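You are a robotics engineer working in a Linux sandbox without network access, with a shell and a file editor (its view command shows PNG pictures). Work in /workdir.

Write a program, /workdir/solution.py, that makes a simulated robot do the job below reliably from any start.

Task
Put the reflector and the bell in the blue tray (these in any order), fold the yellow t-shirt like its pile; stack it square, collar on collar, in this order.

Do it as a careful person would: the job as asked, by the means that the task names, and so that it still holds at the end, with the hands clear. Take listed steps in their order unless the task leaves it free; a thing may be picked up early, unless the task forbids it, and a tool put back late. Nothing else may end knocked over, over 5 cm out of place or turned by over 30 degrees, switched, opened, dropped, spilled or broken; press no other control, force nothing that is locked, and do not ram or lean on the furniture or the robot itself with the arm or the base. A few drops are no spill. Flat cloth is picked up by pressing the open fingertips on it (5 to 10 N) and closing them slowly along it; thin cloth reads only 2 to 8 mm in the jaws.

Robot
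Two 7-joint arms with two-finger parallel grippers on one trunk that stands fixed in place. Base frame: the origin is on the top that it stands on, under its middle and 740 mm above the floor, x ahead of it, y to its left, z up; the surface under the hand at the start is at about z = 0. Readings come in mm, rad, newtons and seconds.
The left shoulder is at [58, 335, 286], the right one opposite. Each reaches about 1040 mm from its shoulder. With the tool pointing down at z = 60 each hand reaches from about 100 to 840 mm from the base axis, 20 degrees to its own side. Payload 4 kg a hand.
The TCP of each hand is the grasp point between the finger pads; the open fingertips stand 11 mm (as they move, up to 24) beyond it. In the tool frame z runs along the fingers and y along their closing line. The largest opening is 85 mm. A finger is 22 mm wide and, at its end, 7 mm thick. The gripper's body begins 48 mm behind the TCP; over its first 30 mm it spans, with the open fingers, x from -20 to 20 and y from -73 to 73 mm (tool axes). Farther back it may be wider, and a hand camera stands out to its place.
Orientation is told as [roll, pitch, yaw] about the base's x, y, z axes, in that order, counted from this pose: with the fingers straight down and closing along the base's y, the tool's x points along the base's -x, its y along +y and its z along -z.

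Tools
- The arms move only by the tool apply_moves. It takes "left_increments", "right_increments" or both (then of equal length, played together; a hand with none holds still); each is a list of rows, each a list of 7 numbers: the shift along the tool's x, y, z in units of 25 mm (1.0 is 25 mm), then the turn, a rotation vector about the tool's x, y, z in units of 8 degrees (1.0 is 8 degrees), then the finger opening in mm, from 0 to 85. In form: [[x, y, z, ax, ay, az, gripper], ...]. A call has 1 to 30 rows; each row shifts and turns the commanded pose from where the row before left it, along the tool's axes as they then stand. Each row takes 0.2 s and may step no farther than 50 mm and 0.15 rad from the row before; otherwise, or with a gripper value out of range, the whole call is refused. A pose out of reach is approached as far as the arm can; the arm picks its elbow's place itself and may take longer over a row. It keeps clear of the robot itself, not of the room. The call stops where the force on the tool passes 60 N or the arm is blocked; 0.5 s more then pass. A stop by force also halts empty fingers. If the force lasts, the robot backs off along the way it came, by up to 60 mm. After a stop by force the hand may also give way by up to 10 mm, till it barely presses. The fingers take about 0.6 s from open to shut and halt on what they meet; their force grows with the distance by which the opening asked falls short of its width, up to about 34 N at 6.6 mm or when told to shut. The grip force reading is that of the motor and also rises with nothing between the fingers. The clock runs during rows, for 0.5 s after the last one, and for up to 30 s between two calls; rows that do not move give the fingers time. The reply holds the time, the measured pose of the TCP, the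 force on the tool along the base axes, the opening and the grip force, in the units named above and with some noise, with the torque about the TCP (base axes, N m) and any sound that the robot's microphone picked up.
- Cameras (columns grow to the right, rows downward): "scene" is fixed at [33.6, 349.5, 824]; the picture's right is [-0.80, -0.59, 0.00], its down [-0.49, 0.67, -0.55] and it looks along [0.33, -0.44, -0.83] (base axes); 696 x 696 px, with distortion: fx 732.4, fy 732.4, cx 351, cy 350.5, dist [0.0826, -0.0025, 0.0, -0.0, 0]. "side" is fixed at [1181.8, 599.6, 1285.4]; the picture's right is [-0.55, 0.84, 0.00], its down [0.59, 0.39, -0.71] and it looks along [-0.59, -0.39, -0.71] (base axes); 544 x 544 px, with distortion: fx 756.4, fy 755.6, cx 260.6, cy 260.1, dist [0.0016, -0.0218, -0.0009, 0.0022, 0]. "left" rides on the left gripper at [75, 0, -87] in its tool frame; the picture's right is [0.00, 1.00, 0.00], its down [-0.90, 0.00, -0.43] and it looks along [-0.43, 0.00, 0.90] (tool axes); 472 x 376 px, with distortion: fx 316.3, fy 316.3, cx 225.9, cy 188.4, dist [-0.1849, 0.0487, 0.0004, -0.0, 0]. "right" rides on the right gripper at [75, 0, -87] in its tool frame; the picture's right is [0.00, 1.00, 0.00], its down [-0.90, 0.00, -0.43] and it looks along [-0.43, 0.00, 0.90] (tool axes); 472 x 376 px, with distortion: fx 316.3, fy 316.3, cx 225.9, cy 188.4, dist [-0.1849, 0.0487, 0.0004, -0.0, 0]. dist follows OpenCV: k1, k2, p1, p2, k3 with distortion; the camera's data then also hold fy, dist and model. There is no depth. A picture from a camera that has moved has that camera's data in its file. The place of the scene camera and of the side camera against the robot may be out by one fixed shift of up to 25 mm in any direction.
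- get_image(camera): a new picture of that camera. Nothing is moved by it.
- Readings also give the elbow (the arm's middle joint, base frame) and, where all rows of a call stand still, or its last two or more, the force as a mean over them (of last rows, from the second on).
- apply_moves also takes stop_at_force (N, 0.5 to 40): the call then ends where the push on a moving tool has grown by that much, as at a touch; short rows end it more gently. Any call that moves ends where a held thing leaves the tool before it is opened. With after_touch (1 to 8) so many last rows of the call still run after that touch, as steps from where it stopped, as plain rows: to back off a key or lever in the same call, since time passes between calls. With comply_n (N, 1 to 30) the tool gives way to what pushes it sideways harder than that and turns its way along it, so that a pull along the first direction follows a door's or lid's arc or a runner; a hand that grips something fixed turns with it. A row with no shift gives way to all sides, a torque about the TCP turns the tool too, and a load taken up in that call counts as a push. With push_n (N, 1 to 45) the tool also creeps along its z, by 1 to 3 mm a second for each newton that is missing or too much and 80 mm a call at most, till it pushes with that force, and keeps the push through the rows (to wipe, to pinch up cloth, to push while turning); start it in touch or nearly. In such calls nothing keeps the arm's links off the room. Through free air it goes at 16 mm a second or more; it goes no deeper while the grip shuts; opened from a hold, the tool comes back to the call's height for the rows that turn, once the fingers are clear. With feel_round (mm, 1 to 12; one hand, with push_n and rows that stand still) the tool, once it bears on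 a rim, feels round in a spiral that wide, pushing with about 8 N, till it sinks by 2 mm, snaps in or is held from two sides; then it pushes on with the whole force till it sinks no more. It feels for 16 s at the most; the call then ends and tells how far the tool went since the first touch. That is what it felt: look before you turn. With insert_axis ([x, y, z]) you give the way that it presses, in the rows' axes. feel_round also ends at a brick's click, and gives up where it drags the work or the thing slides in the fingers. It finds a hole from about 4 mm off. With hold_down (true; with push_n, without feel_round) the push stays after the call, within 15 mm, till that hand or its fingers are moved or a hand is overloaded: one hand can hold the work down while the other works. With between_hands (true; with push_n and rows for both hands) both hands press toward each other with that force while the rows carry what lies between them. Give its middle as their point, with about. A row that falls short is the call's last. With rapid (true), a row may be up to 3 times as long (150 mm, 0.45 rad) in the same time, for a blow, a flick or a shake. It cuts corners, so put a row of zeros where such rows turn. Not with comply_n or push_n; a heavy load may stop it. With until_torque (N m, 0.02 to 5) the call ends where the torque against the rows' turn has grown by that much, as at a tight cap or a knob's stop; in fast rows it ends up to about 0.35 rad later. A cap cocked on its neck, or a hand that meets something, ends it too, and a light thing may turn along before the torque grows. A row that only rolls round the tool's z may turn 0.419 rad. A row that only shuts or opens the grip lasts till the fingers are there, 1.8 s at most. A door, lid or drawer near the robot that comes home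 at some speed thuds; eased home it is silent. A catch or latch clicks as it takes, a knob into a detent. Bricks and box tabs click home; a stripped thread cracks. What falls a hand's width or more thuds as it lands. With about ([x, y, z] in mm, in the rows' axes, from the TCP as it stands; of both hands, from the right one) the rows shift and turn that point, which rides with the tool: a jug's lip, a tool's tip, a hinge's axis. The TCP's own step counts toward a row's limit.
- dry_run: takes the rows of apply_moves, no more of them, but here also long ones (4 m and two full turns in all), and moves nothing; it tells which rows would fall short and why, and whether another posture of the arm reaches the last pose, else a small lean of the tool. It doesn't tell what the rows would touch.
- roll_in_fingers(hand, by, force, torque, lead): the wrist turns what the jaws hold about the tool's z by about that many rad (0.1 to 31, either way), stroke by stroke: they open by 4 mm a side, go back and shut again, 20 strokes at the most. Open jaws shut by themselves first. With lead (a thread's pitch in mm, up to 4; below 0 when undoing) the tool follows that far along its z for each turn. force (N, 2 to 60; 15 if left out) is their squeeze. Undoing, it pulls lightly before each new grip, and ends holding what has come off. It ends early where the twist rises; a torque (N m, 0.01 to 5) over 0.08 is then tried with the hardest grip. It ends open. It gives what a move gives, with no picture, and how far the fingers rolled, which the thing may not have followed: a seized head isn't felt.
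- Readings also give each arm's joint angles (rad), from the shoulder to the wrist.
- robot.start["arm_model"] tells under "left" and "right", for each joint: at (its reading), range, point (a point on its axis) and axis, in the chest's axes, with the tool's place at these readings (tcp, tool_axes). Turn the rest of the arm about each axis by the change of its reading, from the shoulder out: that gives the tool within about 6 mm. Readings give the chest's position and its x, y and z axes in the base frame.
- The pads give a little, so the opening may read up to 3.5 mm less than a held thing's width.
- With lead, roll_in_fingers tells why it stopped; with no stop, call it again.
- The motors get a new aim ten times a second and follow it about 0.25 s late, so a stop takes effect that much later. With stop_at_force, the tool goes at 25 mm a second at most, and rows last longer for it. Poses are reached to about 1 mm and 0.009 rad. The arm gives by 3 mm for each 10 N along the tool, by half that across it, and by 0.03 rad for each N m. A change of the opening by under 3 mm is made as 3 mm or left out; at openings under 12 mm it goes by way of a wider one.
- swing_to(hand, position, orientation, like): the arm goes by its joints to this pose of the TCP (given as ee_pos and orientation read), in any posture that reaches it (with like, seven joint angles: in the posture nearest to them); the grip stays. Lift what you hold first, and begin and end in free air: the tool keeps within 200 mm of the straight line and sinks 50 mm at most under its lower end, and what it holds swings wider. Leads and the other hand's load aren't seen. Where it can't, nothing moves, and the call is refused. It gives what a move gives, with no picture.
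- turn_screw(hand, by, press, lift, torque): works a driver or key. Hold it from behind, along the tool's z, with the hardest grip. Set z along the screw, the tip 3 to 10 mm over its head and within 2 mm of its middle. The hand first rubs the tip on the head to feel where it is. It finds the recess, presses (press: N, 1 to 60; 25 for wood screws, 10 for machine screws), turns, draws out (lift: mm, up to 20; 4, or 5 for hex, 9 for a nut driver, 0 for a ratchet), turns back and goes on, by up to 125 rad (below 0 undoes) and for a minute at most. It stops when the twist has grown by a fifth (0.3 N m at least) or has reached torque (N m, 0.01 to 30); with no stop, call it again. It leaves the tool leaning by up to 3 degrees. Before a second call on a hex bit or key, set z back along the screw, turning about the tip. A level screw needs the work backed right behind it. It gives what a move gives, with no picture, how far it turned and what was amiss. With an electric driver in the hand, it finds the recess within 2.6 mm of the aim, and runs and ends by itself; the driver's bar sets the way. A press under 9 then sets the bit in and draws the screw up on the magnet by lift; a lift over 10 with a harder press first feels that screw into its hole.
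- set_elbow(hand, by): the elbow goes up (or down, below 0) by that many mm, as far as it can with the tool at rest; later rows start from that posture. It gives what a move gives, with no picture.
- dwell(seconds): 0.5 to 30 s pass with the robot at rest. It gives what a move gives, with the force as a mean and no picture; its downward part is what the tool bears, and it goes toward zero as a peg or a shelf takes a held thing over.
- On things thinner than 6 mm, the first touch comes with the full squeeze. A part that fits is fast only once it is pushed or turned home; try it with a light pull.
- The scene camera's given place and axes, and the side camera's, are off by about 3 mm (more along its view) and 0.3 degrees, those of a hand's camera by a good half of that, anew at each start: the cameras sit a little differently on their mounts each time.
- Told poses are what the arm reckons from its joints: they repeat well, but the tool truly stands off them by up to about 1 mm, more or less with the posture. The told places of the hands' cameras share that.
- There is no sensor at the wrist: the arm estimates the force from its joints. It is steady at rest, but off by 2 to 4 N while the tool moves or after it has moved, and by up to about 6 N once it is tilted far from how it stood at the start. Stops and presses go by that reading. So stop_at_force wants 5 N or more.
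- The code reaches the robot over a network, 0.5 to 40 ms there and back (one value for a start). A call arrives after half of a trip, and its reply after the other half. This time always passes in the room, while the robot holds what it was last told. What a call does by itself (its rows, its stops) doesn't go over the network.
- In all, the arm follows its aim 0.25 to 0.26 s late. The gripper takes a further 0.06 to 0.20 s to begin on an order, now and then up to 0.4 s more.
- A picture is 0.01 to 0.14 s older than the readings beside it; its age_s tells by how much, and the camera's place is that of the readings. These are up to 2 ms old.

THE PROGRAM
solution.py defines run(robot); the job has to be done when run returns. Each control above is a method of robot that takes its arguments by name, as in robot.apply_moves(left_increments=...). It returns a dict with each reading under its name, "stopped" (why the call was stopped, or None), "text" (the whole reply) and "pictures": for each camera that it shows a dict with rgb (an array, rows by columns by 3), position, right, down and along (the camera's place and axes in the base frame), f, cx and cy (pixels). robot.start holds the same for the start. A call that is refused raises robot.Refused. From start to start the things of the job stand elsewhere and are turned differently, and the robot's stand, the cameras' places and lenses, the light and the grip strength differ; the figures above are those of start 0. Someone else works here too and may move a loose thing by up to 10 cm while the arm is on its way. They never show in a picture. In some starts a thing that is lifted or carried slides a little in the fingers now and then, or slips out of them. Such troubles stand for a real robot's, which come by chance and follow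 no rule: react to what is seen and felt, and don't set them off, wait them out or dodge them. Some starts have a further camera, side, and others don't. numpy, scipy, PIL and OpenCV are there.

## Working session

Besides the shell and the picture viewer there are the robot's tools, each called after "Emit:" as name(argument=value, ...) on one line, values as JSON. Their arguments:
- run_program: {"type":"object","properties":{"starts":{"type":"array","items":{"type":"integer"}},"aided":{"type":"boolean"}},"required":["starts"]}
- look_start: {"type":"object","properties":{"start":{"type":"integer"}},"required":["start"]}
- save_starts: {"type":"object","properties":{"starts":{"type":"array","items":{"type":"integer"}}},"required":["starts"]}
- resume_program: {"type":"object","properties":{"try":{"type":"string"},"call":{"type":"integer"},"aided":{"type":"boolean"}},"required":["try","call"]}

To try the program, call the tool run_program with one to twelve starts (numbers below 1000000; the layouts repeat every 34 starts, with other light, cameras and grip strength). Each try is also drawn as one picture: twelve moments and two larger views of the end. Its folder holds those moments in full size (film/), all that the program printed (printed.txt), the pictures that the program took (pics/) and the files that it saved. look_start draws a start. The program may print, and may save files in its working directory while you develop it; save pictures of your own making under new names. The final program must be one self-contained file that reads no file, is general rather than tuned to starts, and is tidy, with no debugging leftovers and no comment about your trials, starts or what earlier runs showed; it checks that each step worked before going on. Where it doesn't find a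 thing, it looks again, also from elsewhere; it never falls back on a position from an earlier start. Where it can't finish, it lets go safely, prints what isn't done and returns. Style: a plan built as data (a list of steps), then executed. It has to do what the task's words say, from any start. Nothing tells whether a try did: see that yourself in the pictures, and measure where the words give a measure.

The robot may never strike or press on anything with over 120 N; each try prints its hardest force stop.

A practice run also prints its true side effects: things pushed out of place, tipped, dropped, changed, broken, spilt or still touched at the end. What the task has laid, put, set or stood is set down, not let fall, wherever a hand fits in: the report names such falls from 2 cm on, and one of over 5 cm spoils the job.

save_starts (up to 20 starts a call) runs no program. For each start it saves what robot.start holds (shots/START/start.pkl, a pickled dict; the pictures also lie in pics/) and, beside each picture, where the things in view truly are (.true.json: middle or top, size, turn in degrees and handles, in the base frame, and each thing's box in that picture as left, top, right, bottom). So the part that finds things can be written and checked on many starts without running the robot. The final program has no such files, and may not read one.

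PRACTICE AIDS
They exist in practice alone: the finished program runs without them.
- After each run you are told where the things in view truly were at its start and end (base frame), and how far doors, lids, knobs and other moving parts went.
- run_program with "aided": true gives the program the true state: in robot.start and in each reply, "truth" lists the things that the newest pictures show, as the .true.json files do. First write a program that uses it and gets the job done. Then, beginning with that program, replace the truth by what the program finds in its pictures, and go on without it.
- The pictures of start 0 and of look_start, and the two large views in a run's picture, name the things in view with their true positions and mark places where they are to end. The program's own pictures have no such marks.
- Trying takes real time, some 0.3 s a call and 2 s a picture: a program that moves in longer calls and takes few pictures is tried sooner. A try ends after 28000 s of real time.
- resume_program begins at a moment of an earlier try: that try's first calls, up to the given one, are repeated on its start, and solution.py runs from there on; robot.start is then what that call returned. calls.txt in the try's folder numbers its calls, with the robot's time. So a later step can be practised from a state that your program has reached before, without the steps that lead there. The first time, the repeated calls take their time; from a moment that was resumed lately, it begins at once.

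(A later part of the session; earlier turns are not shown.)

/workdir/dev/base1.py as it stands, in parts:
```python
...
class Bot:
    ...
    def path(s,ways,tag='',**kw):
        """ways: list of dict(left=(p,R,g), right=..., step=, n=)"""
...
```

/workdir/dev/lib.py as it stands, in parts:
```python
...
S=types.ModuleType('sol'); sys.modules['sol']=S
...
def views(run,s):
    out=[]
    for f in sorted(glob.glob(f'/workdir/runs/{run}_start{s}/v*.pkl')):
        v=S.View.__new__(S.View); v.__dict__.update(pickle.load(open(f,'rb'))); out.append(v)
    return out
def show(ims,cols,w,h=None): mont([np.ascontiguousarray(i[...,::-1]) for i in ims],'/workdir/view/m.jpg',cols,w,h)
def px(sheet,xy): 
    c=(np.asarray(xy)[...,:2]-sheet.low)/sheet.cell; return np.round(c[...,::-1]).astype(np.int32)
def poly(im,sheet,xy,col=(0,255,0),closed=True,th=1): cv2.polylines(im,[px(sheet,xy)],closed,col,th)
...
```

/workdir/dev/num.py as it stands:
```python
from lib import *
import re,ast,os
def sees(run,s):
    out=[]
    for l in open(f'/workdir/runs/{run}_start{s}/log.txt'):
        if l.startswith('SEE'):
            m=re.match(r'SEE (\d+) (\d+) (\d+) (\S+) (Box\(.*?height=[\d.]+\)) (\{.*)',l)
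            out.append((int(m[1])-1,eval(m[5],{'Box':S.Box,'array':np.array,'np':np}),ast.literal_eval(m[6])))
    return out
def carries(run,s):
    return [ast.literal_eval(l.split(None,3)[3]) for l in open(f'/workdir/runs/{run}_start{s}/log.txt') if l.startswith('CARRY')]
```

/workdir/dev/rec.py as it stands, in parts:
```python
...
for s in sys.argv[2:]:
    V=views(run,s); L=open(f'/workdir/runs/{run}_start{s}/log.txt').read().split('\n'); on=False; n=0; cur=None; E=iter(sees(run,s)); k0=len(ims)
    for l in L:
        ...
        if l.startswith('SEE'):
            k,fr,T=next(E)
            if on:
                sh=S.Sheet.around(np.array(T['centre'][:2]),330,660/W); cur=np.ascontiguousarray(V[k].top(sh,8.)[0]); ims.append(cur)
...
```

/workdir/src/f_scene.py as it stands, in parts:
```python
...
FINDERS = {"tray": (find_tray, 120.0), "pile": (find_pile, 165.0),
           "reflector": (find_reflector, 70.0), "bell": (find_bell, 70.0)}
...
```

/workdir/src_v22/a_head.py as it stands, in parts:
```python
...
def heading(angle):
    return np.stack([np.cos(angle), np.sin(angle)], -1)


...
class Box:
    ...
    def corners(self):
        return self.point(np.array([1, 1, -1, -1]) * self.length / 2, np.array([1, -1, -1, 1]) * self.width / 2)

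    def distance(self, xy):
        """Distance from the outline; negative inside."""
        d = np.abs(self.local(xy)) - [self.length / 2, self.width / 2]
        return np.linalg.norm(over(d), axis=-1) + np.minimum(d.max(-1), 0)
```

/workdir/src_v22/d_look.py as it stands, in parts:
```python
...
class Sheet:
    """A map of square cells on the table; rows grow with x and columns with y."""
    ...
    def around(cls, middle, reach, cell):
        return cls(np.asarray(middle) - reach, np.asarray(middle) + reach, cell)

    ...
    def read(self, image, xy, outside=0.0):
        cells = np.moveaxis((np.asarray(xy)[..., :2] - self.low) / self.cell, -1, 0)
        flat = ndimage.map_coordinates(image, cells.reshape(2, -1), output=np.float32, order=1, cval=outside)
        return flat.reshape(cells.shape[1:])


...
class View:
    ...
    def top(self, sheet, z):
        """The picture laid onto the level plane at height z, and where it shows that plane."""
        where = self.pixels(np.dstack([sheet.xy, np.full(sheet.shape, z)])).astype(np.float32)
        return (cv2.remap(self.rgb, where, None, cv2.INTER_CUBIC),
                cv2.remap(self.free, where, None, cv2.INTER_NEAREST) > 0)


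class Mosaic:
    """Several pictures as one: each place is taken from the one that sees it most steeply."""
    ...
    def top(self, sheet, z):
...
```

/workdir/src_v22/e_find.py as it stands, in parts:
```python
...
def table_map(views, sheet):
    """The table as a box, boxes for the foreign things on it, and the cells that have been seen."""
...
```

View /workdir/view/m.jpg

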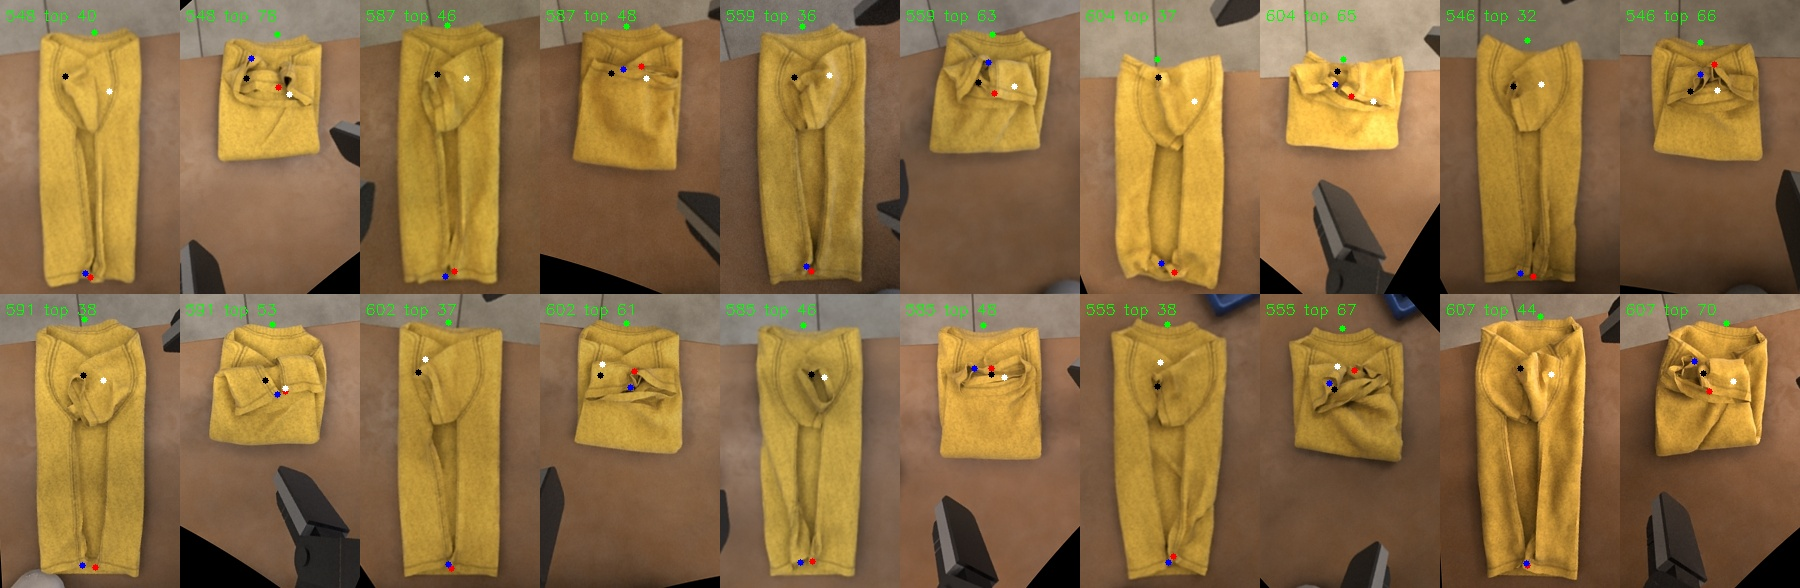

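```bash
cd /workdir/runs; grep -n -E "STEP|CARRY|CARRIED|SETBACK" 023_start564/log.txt | cut -c1-230 | head -24; echo; sed -n '/STEP fold the shirt.s right/,/CARRIED/p' 023_start564/log.txt | cut -c1-260; echo; sed -n '/STEP put the bell/,$p' 023_start576/log.txt | cut -c1-230 | head -40
```

```text
1:STEP look over the table
15:STEP put the reflector in the tray
41:STEP put the bell in the tray
58:STEP spread the shirt out, front down
62:CARRY 56 2.1 {'left': [267.0, 291.0, 1.0, 115.0, -10.0, 20.0, 140.0, 278.0, 10.0, 101.0, -21.0, 26.0], 'right': [308.0, 71.0, 1.0, -245.0, -3.0, 7.0, 140.0, -42.0, 10.0, -255.0, -14.0, -4.0]}
70:CARRIED True
75:CARRY 66 1.3 {'left': [364.0, 229.0, 1.0, 104.0, -4.0, 15.0, 105.0, 250.0, 10.0, 99.0, -34.0, 15.0], 'right': [357.0, -64.0, 1.0, -76.0, 2.0, -7.0, 105.0, -54.0, 10.0, -75.0, -29.0, -8.0]}
81:CARRIED True
85:STEP fold the shirt's left side in
87:CARRY 73 3.6 {'left': [402.0, 336.0, 1.0, 181.0, -7.0, -0.0, 406.0, 85.0, 12.0, 181.0, -7.0, -0.0], 'right': [85.0, 256.0, 1.0, -194.0, -36.0, 9.0, 87.0, 121.0, 12.0, -199.0, -40.0, -3.0]}
94:CARRIED True
99:STEP fold the shirt's right side in
101:CARRY 81 3.7 {'left': [89.0, -50.0, 1.0, 181.0, -15.0, -0.0, 86.0, 95.0, 12.0, 183.0, -15.0, 14.0], 'right': [405.0, -118.0, 1.0, -179.0, -7.0, -0.0, 401.0, 141.0, 12.0, -179.0, -7.0, -0.0]}
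110:CARRIED False
115:CARRY 92 1.8 {'left': [414.0, -109.0, 1.0, 181.0, -7.0, -0.0, 410.0, 137.0, 12.0, 181.0, -7.0, -0.0], 'right': [112.0, -40.0, 1.0, -149.0, -13.0, -8.0, 110.0, 86.0, 12.0, -149.0, -13.0, -8.0]}
121:CARRIED True
125:STEP fold the shirt in half
127:SETBACK Rumpled the folded sides do not leave the width of the pile
129:STEP spread the shirt out, front down
131:CARRY 100 2.3 {'left': [436.0, 173.0, 1.0, 255.0, -10.0, -36.0, 140.0, 170.0, 10.0, 263.0, -34.0, -23.0], 'right': [436.0, 37.0, 1.0, -90.0, 0.0, 0.0, 140.0, 26.0, 10.0, -90.0, 0.0, -8.0]}
141:CARRIED False
145:CARRY 111 2.2 {'left': [358.0, 187.0, 1.0, 241.0, -11.0, -20.0, 140.0, 170.0, 10.0, 246.0, -36.0, -6.0], 'right': [360.0, 51.0, 1.0, -254.0, -2.0, 7.0, 140.0, 26.0, 10.0, -256.0, -16.0, 3.0]}
151:CARRIED True
155:CARRY 118 1.6 {'left': [343.0, 253.0, 1.0, 110.0, -5.0, 14.0, 105.0, 250.0, 10.0, 84.0, -28.0, 24.0], 'right': [412.0, 64.0, 1.0, -220.0, -6.0, 5.0, 105.0, -54.0, 10.0, -240.0, -13.0, -8.0]}

STEP fold the shirt's right side in
SEE 24 81 104444 0.0 Box(middle=array([ 72.07613365, 101.27726212]), angle=np.float64(0.01580438772909022), length=0, width=0, height=0.0) {'name': 'yellow t-shirt', 'centre': [303.0, 78.0, 4.0], 'corners': [[68.0, 181.0, 2.0], [83.0, -51.0, 2.0], [411.0, -128
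CARRY 81 3.7 {'left': [89.0, -50.0, 1.0, 181.0, -15.0, -0.0, 86.0, 95.0, 12.0, 183.0, -15.0, 14.0], 'right': [405.0, -118.0, 1.0, -179.0, -7.0, -0.0, 401.0, 141.0, 12.0, -179.0, -7.0, -0.0]}
82 apply_moves t 221.3 real 14 None [('l', [197.0, -41.6, 187.9], [2.1, 1.3, 0.3], 37.3), ('r', [412.1, -118.3, 94.5], [0.3, -0.5, -1.6], 35.6)] elb 30.0 13.0
83 apply_moves t 222.8 real 5 None [('l', [106.0, -50.8, 95.3], [0.5, 0.2, -0.7], 37.3), ('r', [412.2, -118.3, 94.6], [0.8, -0.4, -1.4], 35.6)] elb 43.0 13.0
84 apply_moves t 224.2 real 17 None [('l', [94.4, -52.0, 43.6], [0.8, -0.9, 8.7], 40.0), ('r', [407.2, -118.0, 39.8], [0.7, -1.3, 0.6], 35.6)] elb 50.0 11.0
85 apply_moves t 227.7 real 74 None [('l', [92.8, -50.6, 29.0], [-1.0, 0.0, 5.9], 38.3), ('r', [407.1, -117.5, 27.5], [1.1, -0.6, 1.2], 4.0)] elb 52.0 10.0
86 apply_moves t 228.8 real 24 None [('l', [92.9, -50.4, 29.3], [0.5, 0.1, 4.5], 38.0), ('r', [407.1, -117.5, 27.5], [0.9, -0.9, 1.2], 4.0)] elb 51.0 10.0
87 apply_moves t 229.9 real 23 None [('l', [92.8, -50.1, 30.8], [-0.7, -0.8, 1.4], 37.3), ('r', [407.1, -117.5, 27.5], [1.1, -0.7, 1.3], 4.0)] elb 51.0 10.0
88 apply_moves t 231.5 real 37 None [('l', [92.5, -50.6, 32.6], [-1.1, 0.6, 3.5], 36.0), ('r', [407.1, -117.5, 27.5], [1.0, -0.9, 1.1], 4.0)] elb 50.0 10.0
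89 apply_moves t 232.7 real 31 stopped in row 3 (left hand): the held thing left the tool; the commanded pose is now the measured one [('l', [93.0, -51.0, 33.1], [-0.7, 2.4, 3.4], 39.6), ('r', [407.6, -118.2, 26.8], [2.0, -2.5, -1.4], 34.0)] elb 50.0 10.0
CARRIED False
STEP fold the shirt's right side in
SEE 45 255 92552 0.0 Box(middle=array([89.30807942, 75.6961047 ]), angle=np.float64(0.12272317926366848), length=0, width=0, height=0.0) {'name': 'yellow t-shirt', 'centre': [304.0, 85.0, 8.0], 'corners': [[86.0, 149.0, 10.0], [112.0, -53.0, 13.0], [437.0, -79
CARRY 255 1.9 {'left': [115.0, -59.0, 1.0, 187.0, -15.0, -2.0, 101.0, 55.0, 12.0, 189.0, -17.0, 13.0], 'right': [432.0, -72.0, 1.0, -173.0, -7.0, -1.0, 407.0, 131.0, 12.0, -173.0, -7.0, -1.0]}
256 apply_moves t 702.1 real 7 None [('l', [133.8, -56.0, 96.1], [0.6, 1.3, -1.1], 36.7), ('r', [461.6, -84.6, 212.9], [1.3, -1.7, -1.7], 36.0)] elb 75.0 26.0
257 apply_moves t 703.4 real 1 None [('l', [133.8, -56.0, 96.0], [0.6, 1.3, -1.1], 36.7), ('r', [440.3, -71.1, 96.3], [1.2, -0.9, -1.7], 36.0)] elb 75.0 31.0
258 apply_moves t 704.5 real 3 None [('l', [119.2, -58.2, 40.2], [0.6, 0.5, 1.2], 36.7), ('r', [433.6, -71.2, 39.7], [0.8, -1.6, -1.7], 36.0)] elb 79.0 33.0
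259 apply_moves t 708.0 real 20 None [('l', [119.0, -58.3, 29.9], [1.1, 2.8, 11.1], 2.3), ('r', [434.3, -70.5, 27.8], [1.4, -0.9, 1.6], 2.3)] elb 79.0 33.0
260 apply_moves t 710.6 real 19 None [('l', [107.5, 50.2, 35.3], [2.3, 0.9, 2.7], 2.3), ('r', [409.9, 132.1, 35.1], [0.5, -0.6, 0.5], 2.3)] elb 73.0 28.0
261 apply_moves t 713.0 real 12 None [('l', [134.8, 29.9, 123.9], [2.1, 1.3, -2.3], 34.4), ('r', [421.6, 133.2, 125.3], [0.6, -0.6, -1.6], 34.4)] elb 62.0 25.0
CARRIED True

STEP put the bell in the tray
31 apply_moves t 69.4 real 3 None [('l', [220.9, -422.8, 228.7], [-0.1, 0.4, -1.6], 85.1), ('r', [100.2, -808.8, 262.1], [-0.4, 1.1, 2.0], 51.9)] elb 59.0 53.0
VIEW 12 left
33 apply_moves t 70.3 real 2 None [('l', [220.7, -422.7, 228.9], [-0.2, 0.3, -1.4], 85.1), ('r', [100.2, -808.8, 262.1], [-0.4, 1.0, 2.0], 51.9)] elb 59.0 53.0
34 swing_to t 74.0 real 6 None [('l', [220.8, -422.7, 228.8], [-0.2, 0.1, -1.2], 85.1), ('r', [460.1, -330.4, 354.6], [2.0, -3.7, -2.0], 51.9)] elb 59.0 9.0
35 swing_to t 77.8 real 4 None [('l', [460.3, 330.8, 353.9], [0.2, -0.6, -2.4], 85.1), ('r', [460.2, -330.5, 354.5], [2.0, -3.7, -1.9], 51.9)] elb 6.0 9.0
SETBACK Setback there is no free way for the arms
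36 apply_moves t 78.9 real 2 None [('l', [460.8, 330.1, 353.6], [0.0, -0.8, -2.4], 85.1), ('r', [460.2, -330.5, 354.5], [2.1, -3.7, -1.9], 51.9)] elb 6.0 9.0
37 apply_moves t 84.1 real 7 None [('l', [217.1, -424.0, 229.0], [-1.2, -0.9, 0.3], 85.1), ('r', [460.2, -330.5, 354.5], [-0.3, -0.6, 1.2], 51.9)] elb 54.0 9.0
VIEW 13 left
39 apply_moves t 85.1 real 1 None [('l', [217.5, -423.8, 229.1], [-1.4, -0.6, 0.0], 85.1), ('r', [460.2, -330.5, 354.5], [-0.4, -0.6, 1.2], 51.9)] elb 54.0 9.0
40 swing_to t 85.8 real 1 None [('l', [217.5, -423.8, 229.1], [-1.3, -0.5, -0.1], 85.1), ('r', [460.2, -330.5, 354.5], [-0.4, -0.7, 1.2], 51.9)] elb 54.0 9.0
41 swing_to t 89.9 real 5 None [('l', [459.7, 330.3, 353.4], [1.8, 0.5, -2.6], 85.1), ('r', [460.3, -330.4, 354.1], [1.3, -1.9, 1.8], 51.9)] elb 6.0 9.0
SETBACK Setback there is no free way for the arms
42 apply_moves t 91.1 real 2 None [('l', [459.8, 329.7, 353.4], [1.8, 0.5, -2.7], 85.1), ('r', [460.3, -330.4, 354.2], [1.3, -1.9, 1.8], 51.9)] elb 6.0 9.0
43 apply_moves t 96.3 real 6 None [('l', [218.8, -422.8, 228.2], [0.6, 0.4, -2.7], 85.1), ('r', [460.2, -330.6, 354.1], [0.0, -0.9, 0.6], 51.9)] elb 54.0 9.0
VIEW 14 left
45 apply_moves t 103.1 real 8 None [('l', [453.4, 601.3, 327.3], [0.3, -1.1, -0.9], 85.1), ('r', [460.4, -330.5, 354.2], [1.2, 0.5, 2.5], 85.1)] elb 12.0 9.0
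46 apply_moves t 109.6 real 8 None [('l', [427.5, 639.1, 266.8], [-1.1, -0.1, -2.6], 85.1), ('r', [-48.2, 209.1, 205.4], [1.3, 0.2, -0.2], 85.1)] elb 19.0 157.0
47 apply_moves t 110.5 real 2 None [('l', [427.5, 639.1, 266.8], [-1.4, -0.1, -3.0], 85.1), ('r', [-48.1, 209.1, 167.7], [0.4, -1.5, 0.7], 85.1)] elb 19.0 164.0
VIEW 15 right
49 apply_moves t 112.0 real 2 None [('l', [427.5, 639.0, 266.8], [-1.3, -0.2, -2.9], 85.1), ('r', [-14.8, 183.8, 298.8], [1.2, -1.2, -2.0], 85.1)] elb 20.0 141.0
VIEW 16 right
SETBACK Setback the bell is out of reach
51 apply_moves t 113.4 real 1 None [('l', [427.5, 639.1, 266.8], [-1.1, -0.3, -2.8], 85.1), ('r', [-14.9, 183.8, 298.5], [1.2, -1.2, -2.0], 85.1)] elb 19.0 141.0
52 apply_moves t 114.1 real 1 None [('l', [427.5, 639.1, 266.8], [-1.2, -0.1, -2.7], 85.1), ('r', [-14.9, 183.8, 298.6], [1.2, -1.2, -2.0], 85.1)] elb 19.0 141.0
53 swing_to t 117.0 real 4 None [('l', [459.6, 330.7, 354.6], [-1.0, 0.7, -0.5], 85.1), ('r', [-14.9, 183.8, 298.6], [1.3, -1.2, -2.0], 85.1)] elb 7.0 141.0
54 swing_to t 121.5 real 7 None [('l', [459.6, 330.6, 354.4], [-1.3, 0.4, -0.7], 85.1), ('r', [460.4, -330.8, 354.4], [-0.1, 0.0, 0.8], 85.1)] elb 6.0 4.0
END 16 {'reflector': {'name': 'reflector', 'centre': [254.0, -484.0, 16.0], 'size': [62.0, 38.0, 24.0], 'yaw': 180.0, 'tilt': 0, 'foot_top_z': [4.0, 28.0]}, 'club tray': {'name': 'club tray', 'top': [215.0, -485.0, 4.0], 'size': [
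```

```bash
cd /workdir/dev; export OMP_NUM_THREADS=1; cat > /tmp/a.py <<'P'
import sys; sys.path.insert(0,'/workdir/dev')
from num import *
run,s=sys.argv[1:3]; V=views(run,s); E=sees(run,s); C=carries(run,s); ims=[]
for j in range(int(sys.argv[3]),int(sys.argv[4])):
    k,fr,T=E[j]; sh=S.Sheet.around(np.array([300,80.]),380,760/450); im=np.ascontiguousarray(V[k].top(sh,5.)[0])
    if j<len(C):
        for q in C[j].values():
            cv2.circle(im,tuple(map(int,px(sh,q[:2]))),5,(0,0,255),1); cv2.circle(im,tuple(map(int,px(sh,q[6:8]))),5,(255,0,0),1)
            d=S.heading(np.radians(q[3]+90))*25; poly(im,sh,[np.array(q[:2])-d,np.array(q[:2])+d],(255,255,255),False)
    ims.append(im)
show(ims,4,450,450)
P
python3 /tmp/a.py 023 564 2 6
```

```text
(no output)
```

View /workdir/view/m.jpg

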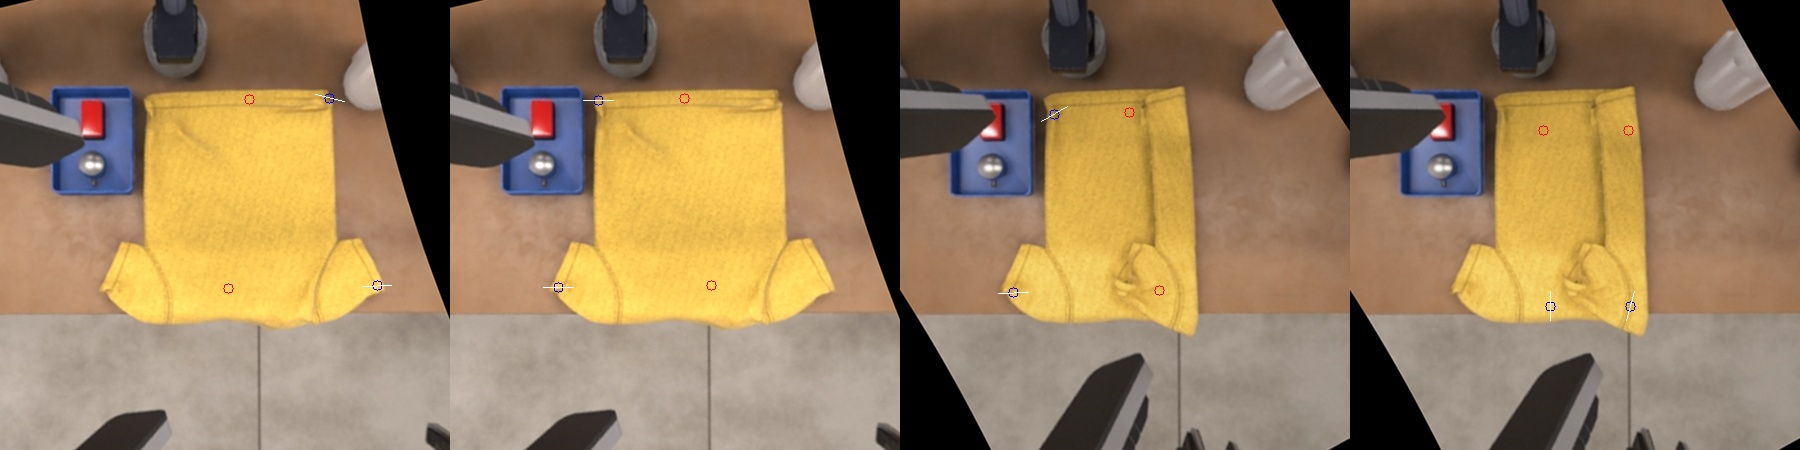

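```bash
cd /workdir/dev; export OMP_NUM_THREADS=1; cat mock.py | head -70; sed -n '1,/STEP put the bell/p' ../runs/023_start576/log.txt | cut -c1-200 | tail -32
```

```text
import sys, os, pickle, json, glob, copy, numpy as np, importlib.util, time
from scipy.spatial.transform import Rotation as Rot
D=np.diag([-1.,1,-1])
def load_solution(path='/workdir/solution.py'):
    sp=importlib.util.spec_from_file_location('sol',path); m=importlib.util.module_from_spec(sp); sys.modules['sol']=m; sp.loader.exec_module(m); return m
class Mock:
    class Refused(Exception): pass
    def __init__(s,start,S):
        s.S=S; s.start=pickle.load(open(f'/workdir/shots/{start%34}/start.pkl','rb'))
        s.truth=sum((json.load(open(f))['things'] for f in glob.glob(f'/workdir/shots/{start%34}/pics/*.true.json')),[])
        if not any(t['name'].startswith('folded') for t in s.truth): s.truth.append(dict(name='folded yellow t-shirt',centre=[300,450,31],size=[189,229,21],yaw=90))
        s.start['truth']=s.truth; s.r=dict(s.start); s.rows=0
    def setp(s,h,p,R,rough):
        s.r[h+'_ee_pos']=list(np.round(p,1)); s.r[h+'_orientation']=list(Rot.from_matrix(R@D).as_euler('xyz'))
        s.r[h+'_joint angles']=list(rough)
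        pose=s.S.pose_from_reading(h,s.r); j,_,b=s.S.posture(h,pose); s.r[h+'_joint angles']=list(j); s.r[h+'_elbow']=b[14]
    def swing_to(s,hand,position,orientation,like):
        s.r=dict(s.r); s.setp(hand,position,Rot.from_euler('xyz',orientation).as_matrix()@D,like); return s.r
    def apply_moves(s,**k):
        s.r=dict(s.r)
        for h in ('left','right'):
            rows=k.get(h+'_increments')
            if rows is None: continue
            assert 1<=len(rows)<=30; n=len(rows)
            p=np.array(s.r[h+'_ee_pos']); R=Rot.from_euler('xyz',s.r[h+'_orientation']).as_matrix()@D
            for r in rows:
                assert np.linalg.norm(r[:3])*25<=50 and np.radians(np.linalg.norm(r[3:6])*8)<=.15 and 0<=r[6]<=85,r
                p=p+R@np.array(r[:3])*25; R=R@Rot.from_rotvec(np.radians(np.array(r[3:6])*8)).as_matrix()
                s.setp(h,p,R,s.r[h+'_joint angles'])
            s.r[h+'_gripper_width']=max(r[6],3.0)
        s.r['time']+=n*.2+.5; s.r['text']=''; s.r['stopped']=None
        return s.r
    def get_image(s,camera):
        return dict(pictures=s.start['pictures'],truth=s.truth)
if __name__=='__main__':
    os.makedirs('/tmp/m_start'+sys.argv[1],exist_ok=True); os.chdir('/tmp/m_start'+sys.argv[1])
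    S=load_solution(); t=time.time(); S.run(Mock(int(sys.argv[1]),S)); print('cpu',time.time()-t)
1 apply_moves t 1.3 real 2 None [('l', [368.9, -73.3, 341.7], [0.1, 0.1, 0.0], 85.1), ('r', [371.9, -514.1, 352.7], [-1.6, -0.5, 2.7], 85.1)] elb 13.0 52.0
2 swing_to t 8.3 real 9 None [('l', [368.9, -73.3, 341.5], [-0.2, 0.0, 0.1], 85.1), ('r', [459.8, -330.1, 354.0], [0.4, -3.0, 0.6], 85.1)] elb 13.0 9.0
3 swing_to t 15.3 real 19 None [('l', [460.2, 330.1, 354.4], [0.5, -1.2, -2.0], 85.1), ('r', [459.9, -330.1, 354.0], [0.4, -3.0, 0.6], 85.1)] elb 4.0 9.0
4 apply_moves t 18.2 real 10 None [('l', [315.2, 632.4, 474.9], [2.2, -0.8, -1.9], 85.1), ('r', [315.1, -633.3, 474.3], [1.7, -1.0, -0.3], 85.1)] elb 7.0 7.0
VIEW 1 left
VIEW 2 right
7 apply_moves t 21.7 real 12 None [('l', [481.5, 329.4, 471.8], [0.9, 0.4, -3.0], 85.1), ('r', [482.3, -329.8, 472.6], [-0.3, -0.7, 0.5], 85.1)] elb 5.0 6.0
VIEW 3 left
VIEW 4 right
10 apply_moves t 25.1 real 8 None [('l', [378.2, 11.0, 473.3], [1.0, 0.6, -0.2], 85.1), ('r', [482.5, -330.1, 472.4], [-0.3, -0.6, 0.6], 85.1)] elb 29.0 6.0
VIEW 5 left
12 apply_moves t 30.8 real 8 None [('l', [494.5, 532.7, 403.7], [0.9, -0.4, -1.5], 85.1), ('r', [321.1, 211.3, 304.4], [-0.9, 0.2, 1.1], 85.1)] elb 12.0 27.0
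VIEW 6 right
STEP put the reflector in the tray
14 apply_moves t 38.6 real 17 None [('l', [255.3, -391.2, 234.8], [1.8, 1.3, -1.6], 85.1), ('r', [143.1, -791.0, 402.1], [-0.2, -1.6, 2.9], 85.1)] elb 39.0 39.0
15 apply_moves t 39.5 real 8 None [('l', [221.7, -420.6, 229.1], [0.0, 0.2, 1.0], 85.1), ('r', [103.8, -808.7, 405.6], [2.6, 0.6, 0.8], 85.1)] elb 38.0 42.0
VIEW 7 left
17 apply_moves t 42.4 real 8 None [('l', [385.6, -421.2, 165.9], [0.1, -1.3, -2.8], 85.1), ('r', [104.9, -808.6, 405.9], [2.1, 0.3, 1.2], 85.1)] elb 83.0 42.0
VIEW 8 left
19 apply_moves t 47.6 real 8 None [('l', [510.2, 165.8, 262.3], [0.0, 0.2, 1.8], 85.1), ('r', [385.0, -441.3, 113.1], [0.1, -1.2, 1.1], 85.1)] elb 27.0 8.0
VIEW 9 right
21 apply_moves t 48.9 real 2 None [('l', [510.2, 165.8, 262.4], [0.0, 0.2, 1.7], 85.1), ('r', [384.2, -441.4, 75.3], [1.8, -2.3, 3.0], 62.0)] elb 26.0 7.0
22 apply_moves t 51.3 real 3 None [('l', [510.2, 165.8, 262.4], [0.0, 0.5, 1.6], 85.1), ('r', [384.3, -441.3, 28.3], [-0.3, 0.5, 2.4], 62.0)] elb 26.0 9.0
23 apply_moves t 53.0 real 2 None [('l', [510.2, 165.8, 262.4], [0.0, 0.7, 1.5], 85.1), ('r', [384.3, -441.2, 28.4], [-0.4, 0.2, 2.8], 38.1)] elb 26.0 9.0
24 apply_moves t 54.9 real 4 None [('l', [510.2, 165.8, 262.4], [0.1, 0.4, 1.4], 85.1), ('r', [259.0, -485.2, 75.8], [0.2, -0.2, 0.8], 38.1)] elb 26.0 2.0
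25 apply_moves t 57.6 real 4 stopped in row 2 (right hand): the force on the tool changed by as much as was asked; the commanded pose now lies on the row's line, as far along as the tool got [('l', [5
26 apply_moves t 59.5 real 2 None [('l', [510.2, 165.7, 262.3], [-0.1, 0.2, 1.7], 85.1), ('r', [258.7, -485.9, 112.1], [-0.1, -1.5, -0.3], 51.9)] elb 27.0 4.0
27 apply_moves t 64.9 real 7 None [('l', [222.4, -422.3, 229.0], [1.6, 1.6, -2.1], 85.1), ('r', [100.2, -808.8, 262.1], [-0.3, 1.0, 2.0], 51.9)] elb 60.0 53.0
VIEW 10 left
29 apply_moves t 67.2 real 2 None [('l', [259.3, -472.1, 166.9], [-0.3, -1.7, -2.0], 85.1), ('r', [100.2, -808.8, 262.1], [-0.4, 1.1, 2.0], 51.9)] elb 82.0 53.0
VIEW 11 left
STEP put the bell in the tray
```

```bash
cd /workdir/dev; export OMP_NUM_THREADS=1; cat > /tmp/b.py <<'P'
import sys; sys.path.insert(0,'/workdir/dev')
from num import *
V=views('023','576'); sh=S.Sheet((-250,-1150),(1050,1150),3.5)
tb,fx,seen=S.table_map(V[:5],sh); print(tb,fx)
im=np.ascontiguousarray(S.Mosaic(V[:5]).top(sh,10.)[0]); poly(im,sh,tb.corners())
for b in fx: poly(im,sh,b.corners(),(255,0,0))
for n in S.FINDERS:
    allowed=tb.distance(sh.xy)<(-22 if n=='bell' else 10)
    b=next(filter(None,(S.FINDERS[n][0](v,sh,allowed) for v in [S.Mosaic(V[:5]),*V[:5]])),None); print(n,b)
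    if b: poly(im,sh,b.corners(),(255,255,255))
show([im,V[14].rgb],2,900,510)
P
python3 /tmp/b.py; grep -n -E "^SEE|^CARRY " ../runs/023_start564/log.txt | cut -c1-40 | head -14
```

```text
Box(middle=array([127.99993896, -98.25012207]), angle=np.float64(1.5707963267948966), length=1508.499755859375, width=755.9998779296875, height=0.0) [Box(middle=array([-143.99353027,  416.97540283]), angle=np.float64(1.5063695331778633), length=244.60435485839844, width=183.08709716796875, height=110.0)]
tray Box(middle=array([ 222.5, -485. ]), angle=np.float64(3.141592653589793), length=170.0, width=130.0, height=35.0)
pile Box(middle=array([327.43490422, 211.84165258]), angle=np.float64(3.0901625373848094), length=229.0, width=189.0, height=42.0)
reflector Box(middle=array([ 383.5, -436. ]), angle=np.float64(3.141592653589793), length=56.0, width=35.0, height=24.0)
bell Box(middle=array([-169.5 ,  321.75]), angle=np.float64(2.443460952792061), length=56.0, width=43.0, height=35.0)
61:SEE 21 56 32400 0.0 Box(middle=array(
62:CARRY 56 2.1 {'left': [267.0, 291.0, 
74:SEE 22 66 82412 0.0 Box(middle=array(
75:CARRY 66 1.3 {'left': [364.0, 229.0, 
84:SEE 23 73 140112 0.0 Box(middle=array
86:SEE 23 73 140112 0.0 Box(middle=array
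87:CARRY 73 3.6 {'left': [402.0, 336.0, 
98:SEE 24 81 104444 0.0 Box(middle=array
100:SEE 24 81 104444 0.0 Box(middle=arra
101:CARRY 81 3.7 {'left': [89.0, -50.0, 
114:SEE 25 92 101600 6.0 Box(middle=arra
115:CARRY 92 1.8 {'left': [414.0, -109.0
124:SEE 26 99 46340 0.0 Box(middle=array
126:SEE 26 99 46340 0.0 Box(middle=array
```

View /workdir/view/m.jpg

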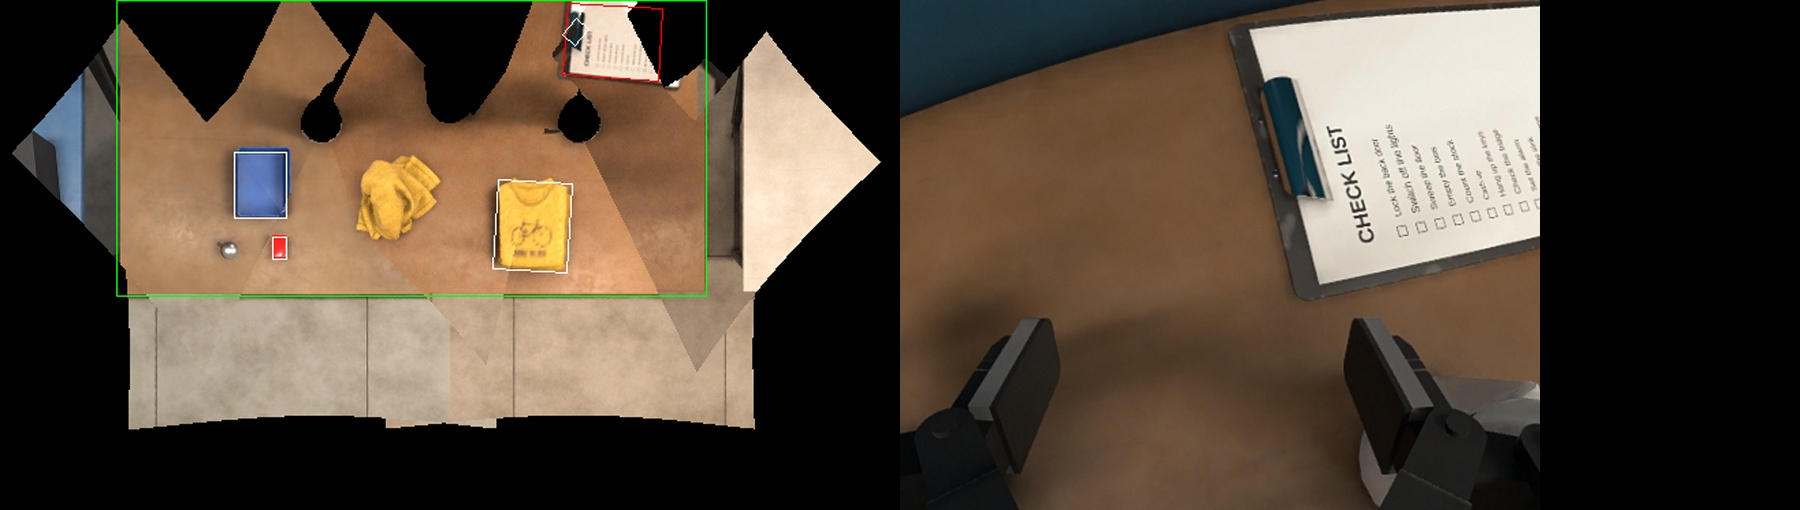

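```bash
cd /workdir/dev; export OMP_NUM_THREADS=1; python3 - <<'P'
s=open('rec.py').read()
s=s.replace("            k,fr,T=next(E)\n            if on:","            k,fr,T=next(E); new=k!=last; last=k\n            if on and new:").replace("on=False; n=0;","on=False; last=None; n=0;")
open('rec.py','w').write(s)
P
W=180 C=10 python3 rec.py 023 564 548 587 559 604 546 591 2>&1 | tail -3
```

```text
(no output)
```

View /workdir/view/m.jpg

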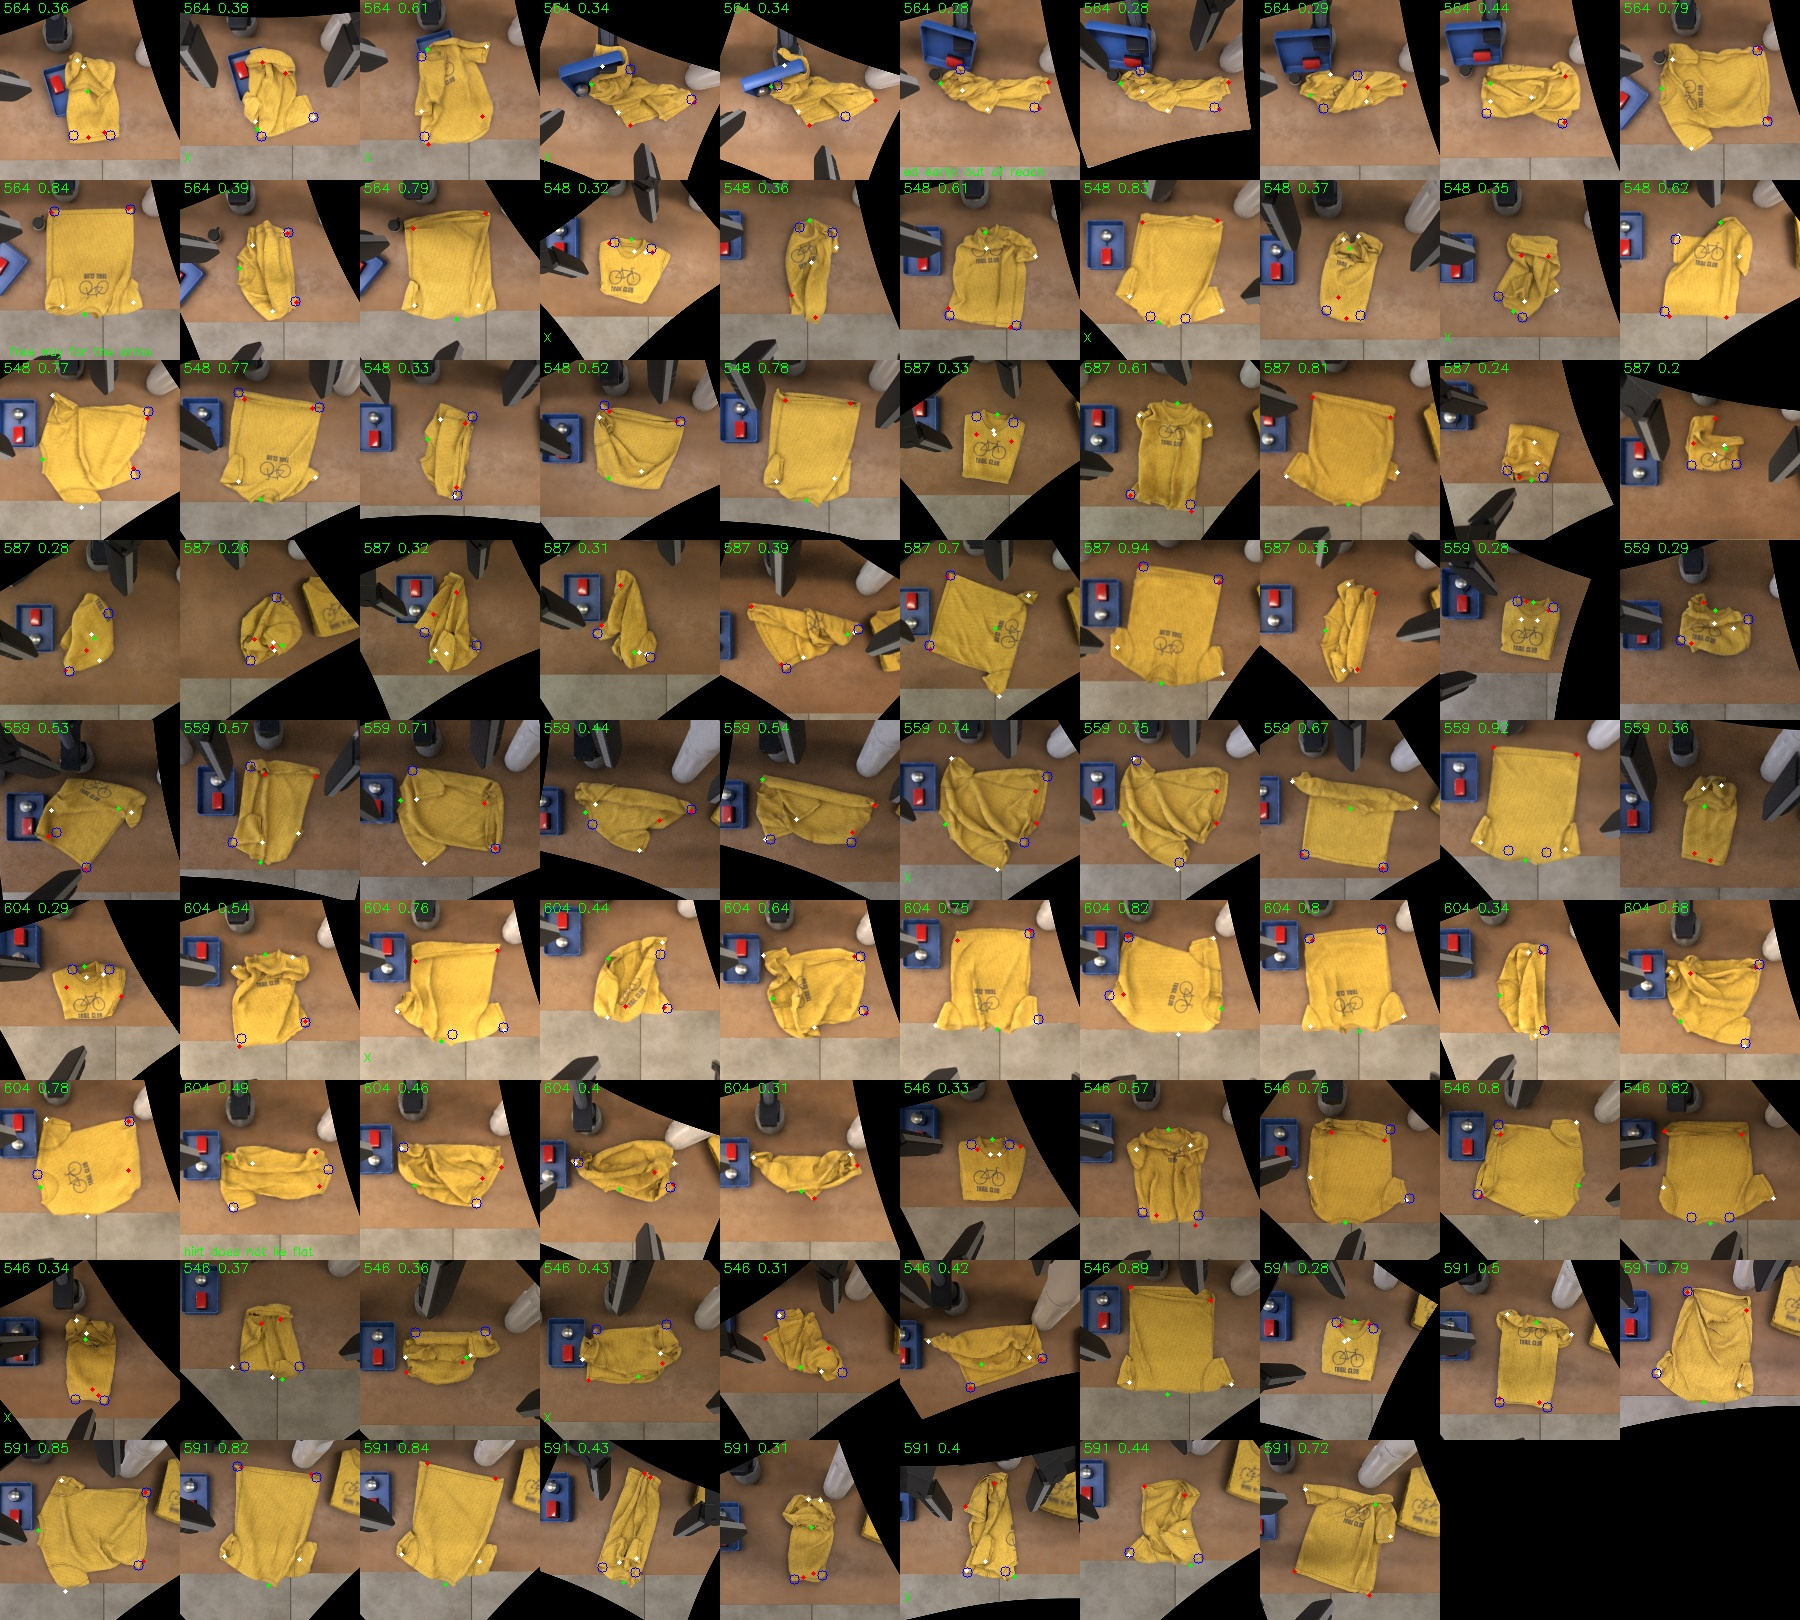

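```bash
cd /workdir/dev; export OMP_NUM_THREADS=1; sed -i 's/for j in range(int(sys.argv\[3\]),int(sys.argv\[4\])):/E=[e for i,e in enumerate(E) if not i or e[0]!=E[i-1][0]]\nfor j in range(int(sys.argv[3]),int(sys.argv[4])):/' /tmp/a.py; python3 /tmp/a.py 023 564 3 7; sed -n '114,124p' ../runs/023_start564/log.txt | cut -c1-250; sed -i 's/^        if l.startswith(.SEE.):$/        if l.startswith("SEE"):/' num.py
```

```text
SEE 25 92 101600 6.0 Box(middle=array([ 72.07613365, 101.27726212]), angle=np.float64(0.01580438772909022), length=0, width=0, height=0.0) {'name': 'yellow t-shirt', 'centre': [303.0, 76.0, 4.0], 'corners': [[70.0, 182.0, 3.0], [81.0, -39.0, 2.0], [4
CARRY 92 1.8 {'left': [414.0, -109.0, 1.0, 181.0, -7.0, -0.0, 410.0, 137.0, 12.0, 181.0, -7.0, -0.0], 'right': [112.0, -40.0, 1.0, -149.0, -13.0, -8.0, 110.0, 86.0, 12.0, -149.0, -13.0, -8.0]}
93 apply_moves t 247.2 real 6 None [('l', [422.3, -108.8, 95.4], [1.6, 0.2, -0.1], 37.3), ('r', [126.9, -30.9, 95.4], [1.2, -0.3, -1.7], 35.6)] elb 12.0 32.0
94 apply_moves t 248.3 real 6 None [('l', [417.8, -109.7, 39.3], [0.5, 0.5, 0.6], 37.3), ('r', [116.6, -38.1, 40.3], [-0.5, -1.1, -2.2], 35.6)] elb 13.0 38.0
95 apply_moves t 251.8 real 57 None [('l', [416.2, -109.3, 27.9], [0.0, 4.1, 5.5], 4.3), ('r', [117.9, -37.0, 30.5], [3.0, -1.3, 10.4], 5.2)] elb 12.0 38.0
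96 apply_moves t 254.7 real 54 None [('l', [413.8, 136.8, 35.3], [1.2, -0.9, 1.1], 4.3), ('r', [115.9, 88.7, 37.4], [0.1, -1.7, 2.4], 4.9)] elb 14.0 35.0
97 apply_moves t 257.2 real 46 None [('l', [426.0, 137.4, 124.8], [0.4, 1.2, 0.3], 34.4), ('r', [136.0, 100.6, 125.9], [0.5, -1.4, -1.7], 34.0)] elb 12.0 30.0
CARRIED True
98 apply_moves t 260.2 real 4 None [('l', [511.0, 166.5, 263.3], [-0.3, -0.8, 0.0], 34.4), ('r', [270.0, 31.9, 444.2], [-0.8, 1.0, -0.1], 85.1)] elb 16.0 4.0
VIEW 26 right
SEE 26 99 46340 0.0 Box(middle=array([ 72.07613365, 101.27726212]), angle=np.float64(0.01580438772909022), length=0, width=0, height=0.0) {'name': 'yellow t-shirt', 'centre': [301.0, 111.0, 8.0], 'corners': [[79.0, 36.0, 1.0], [464.0, 14.0, 0.0], [49
```

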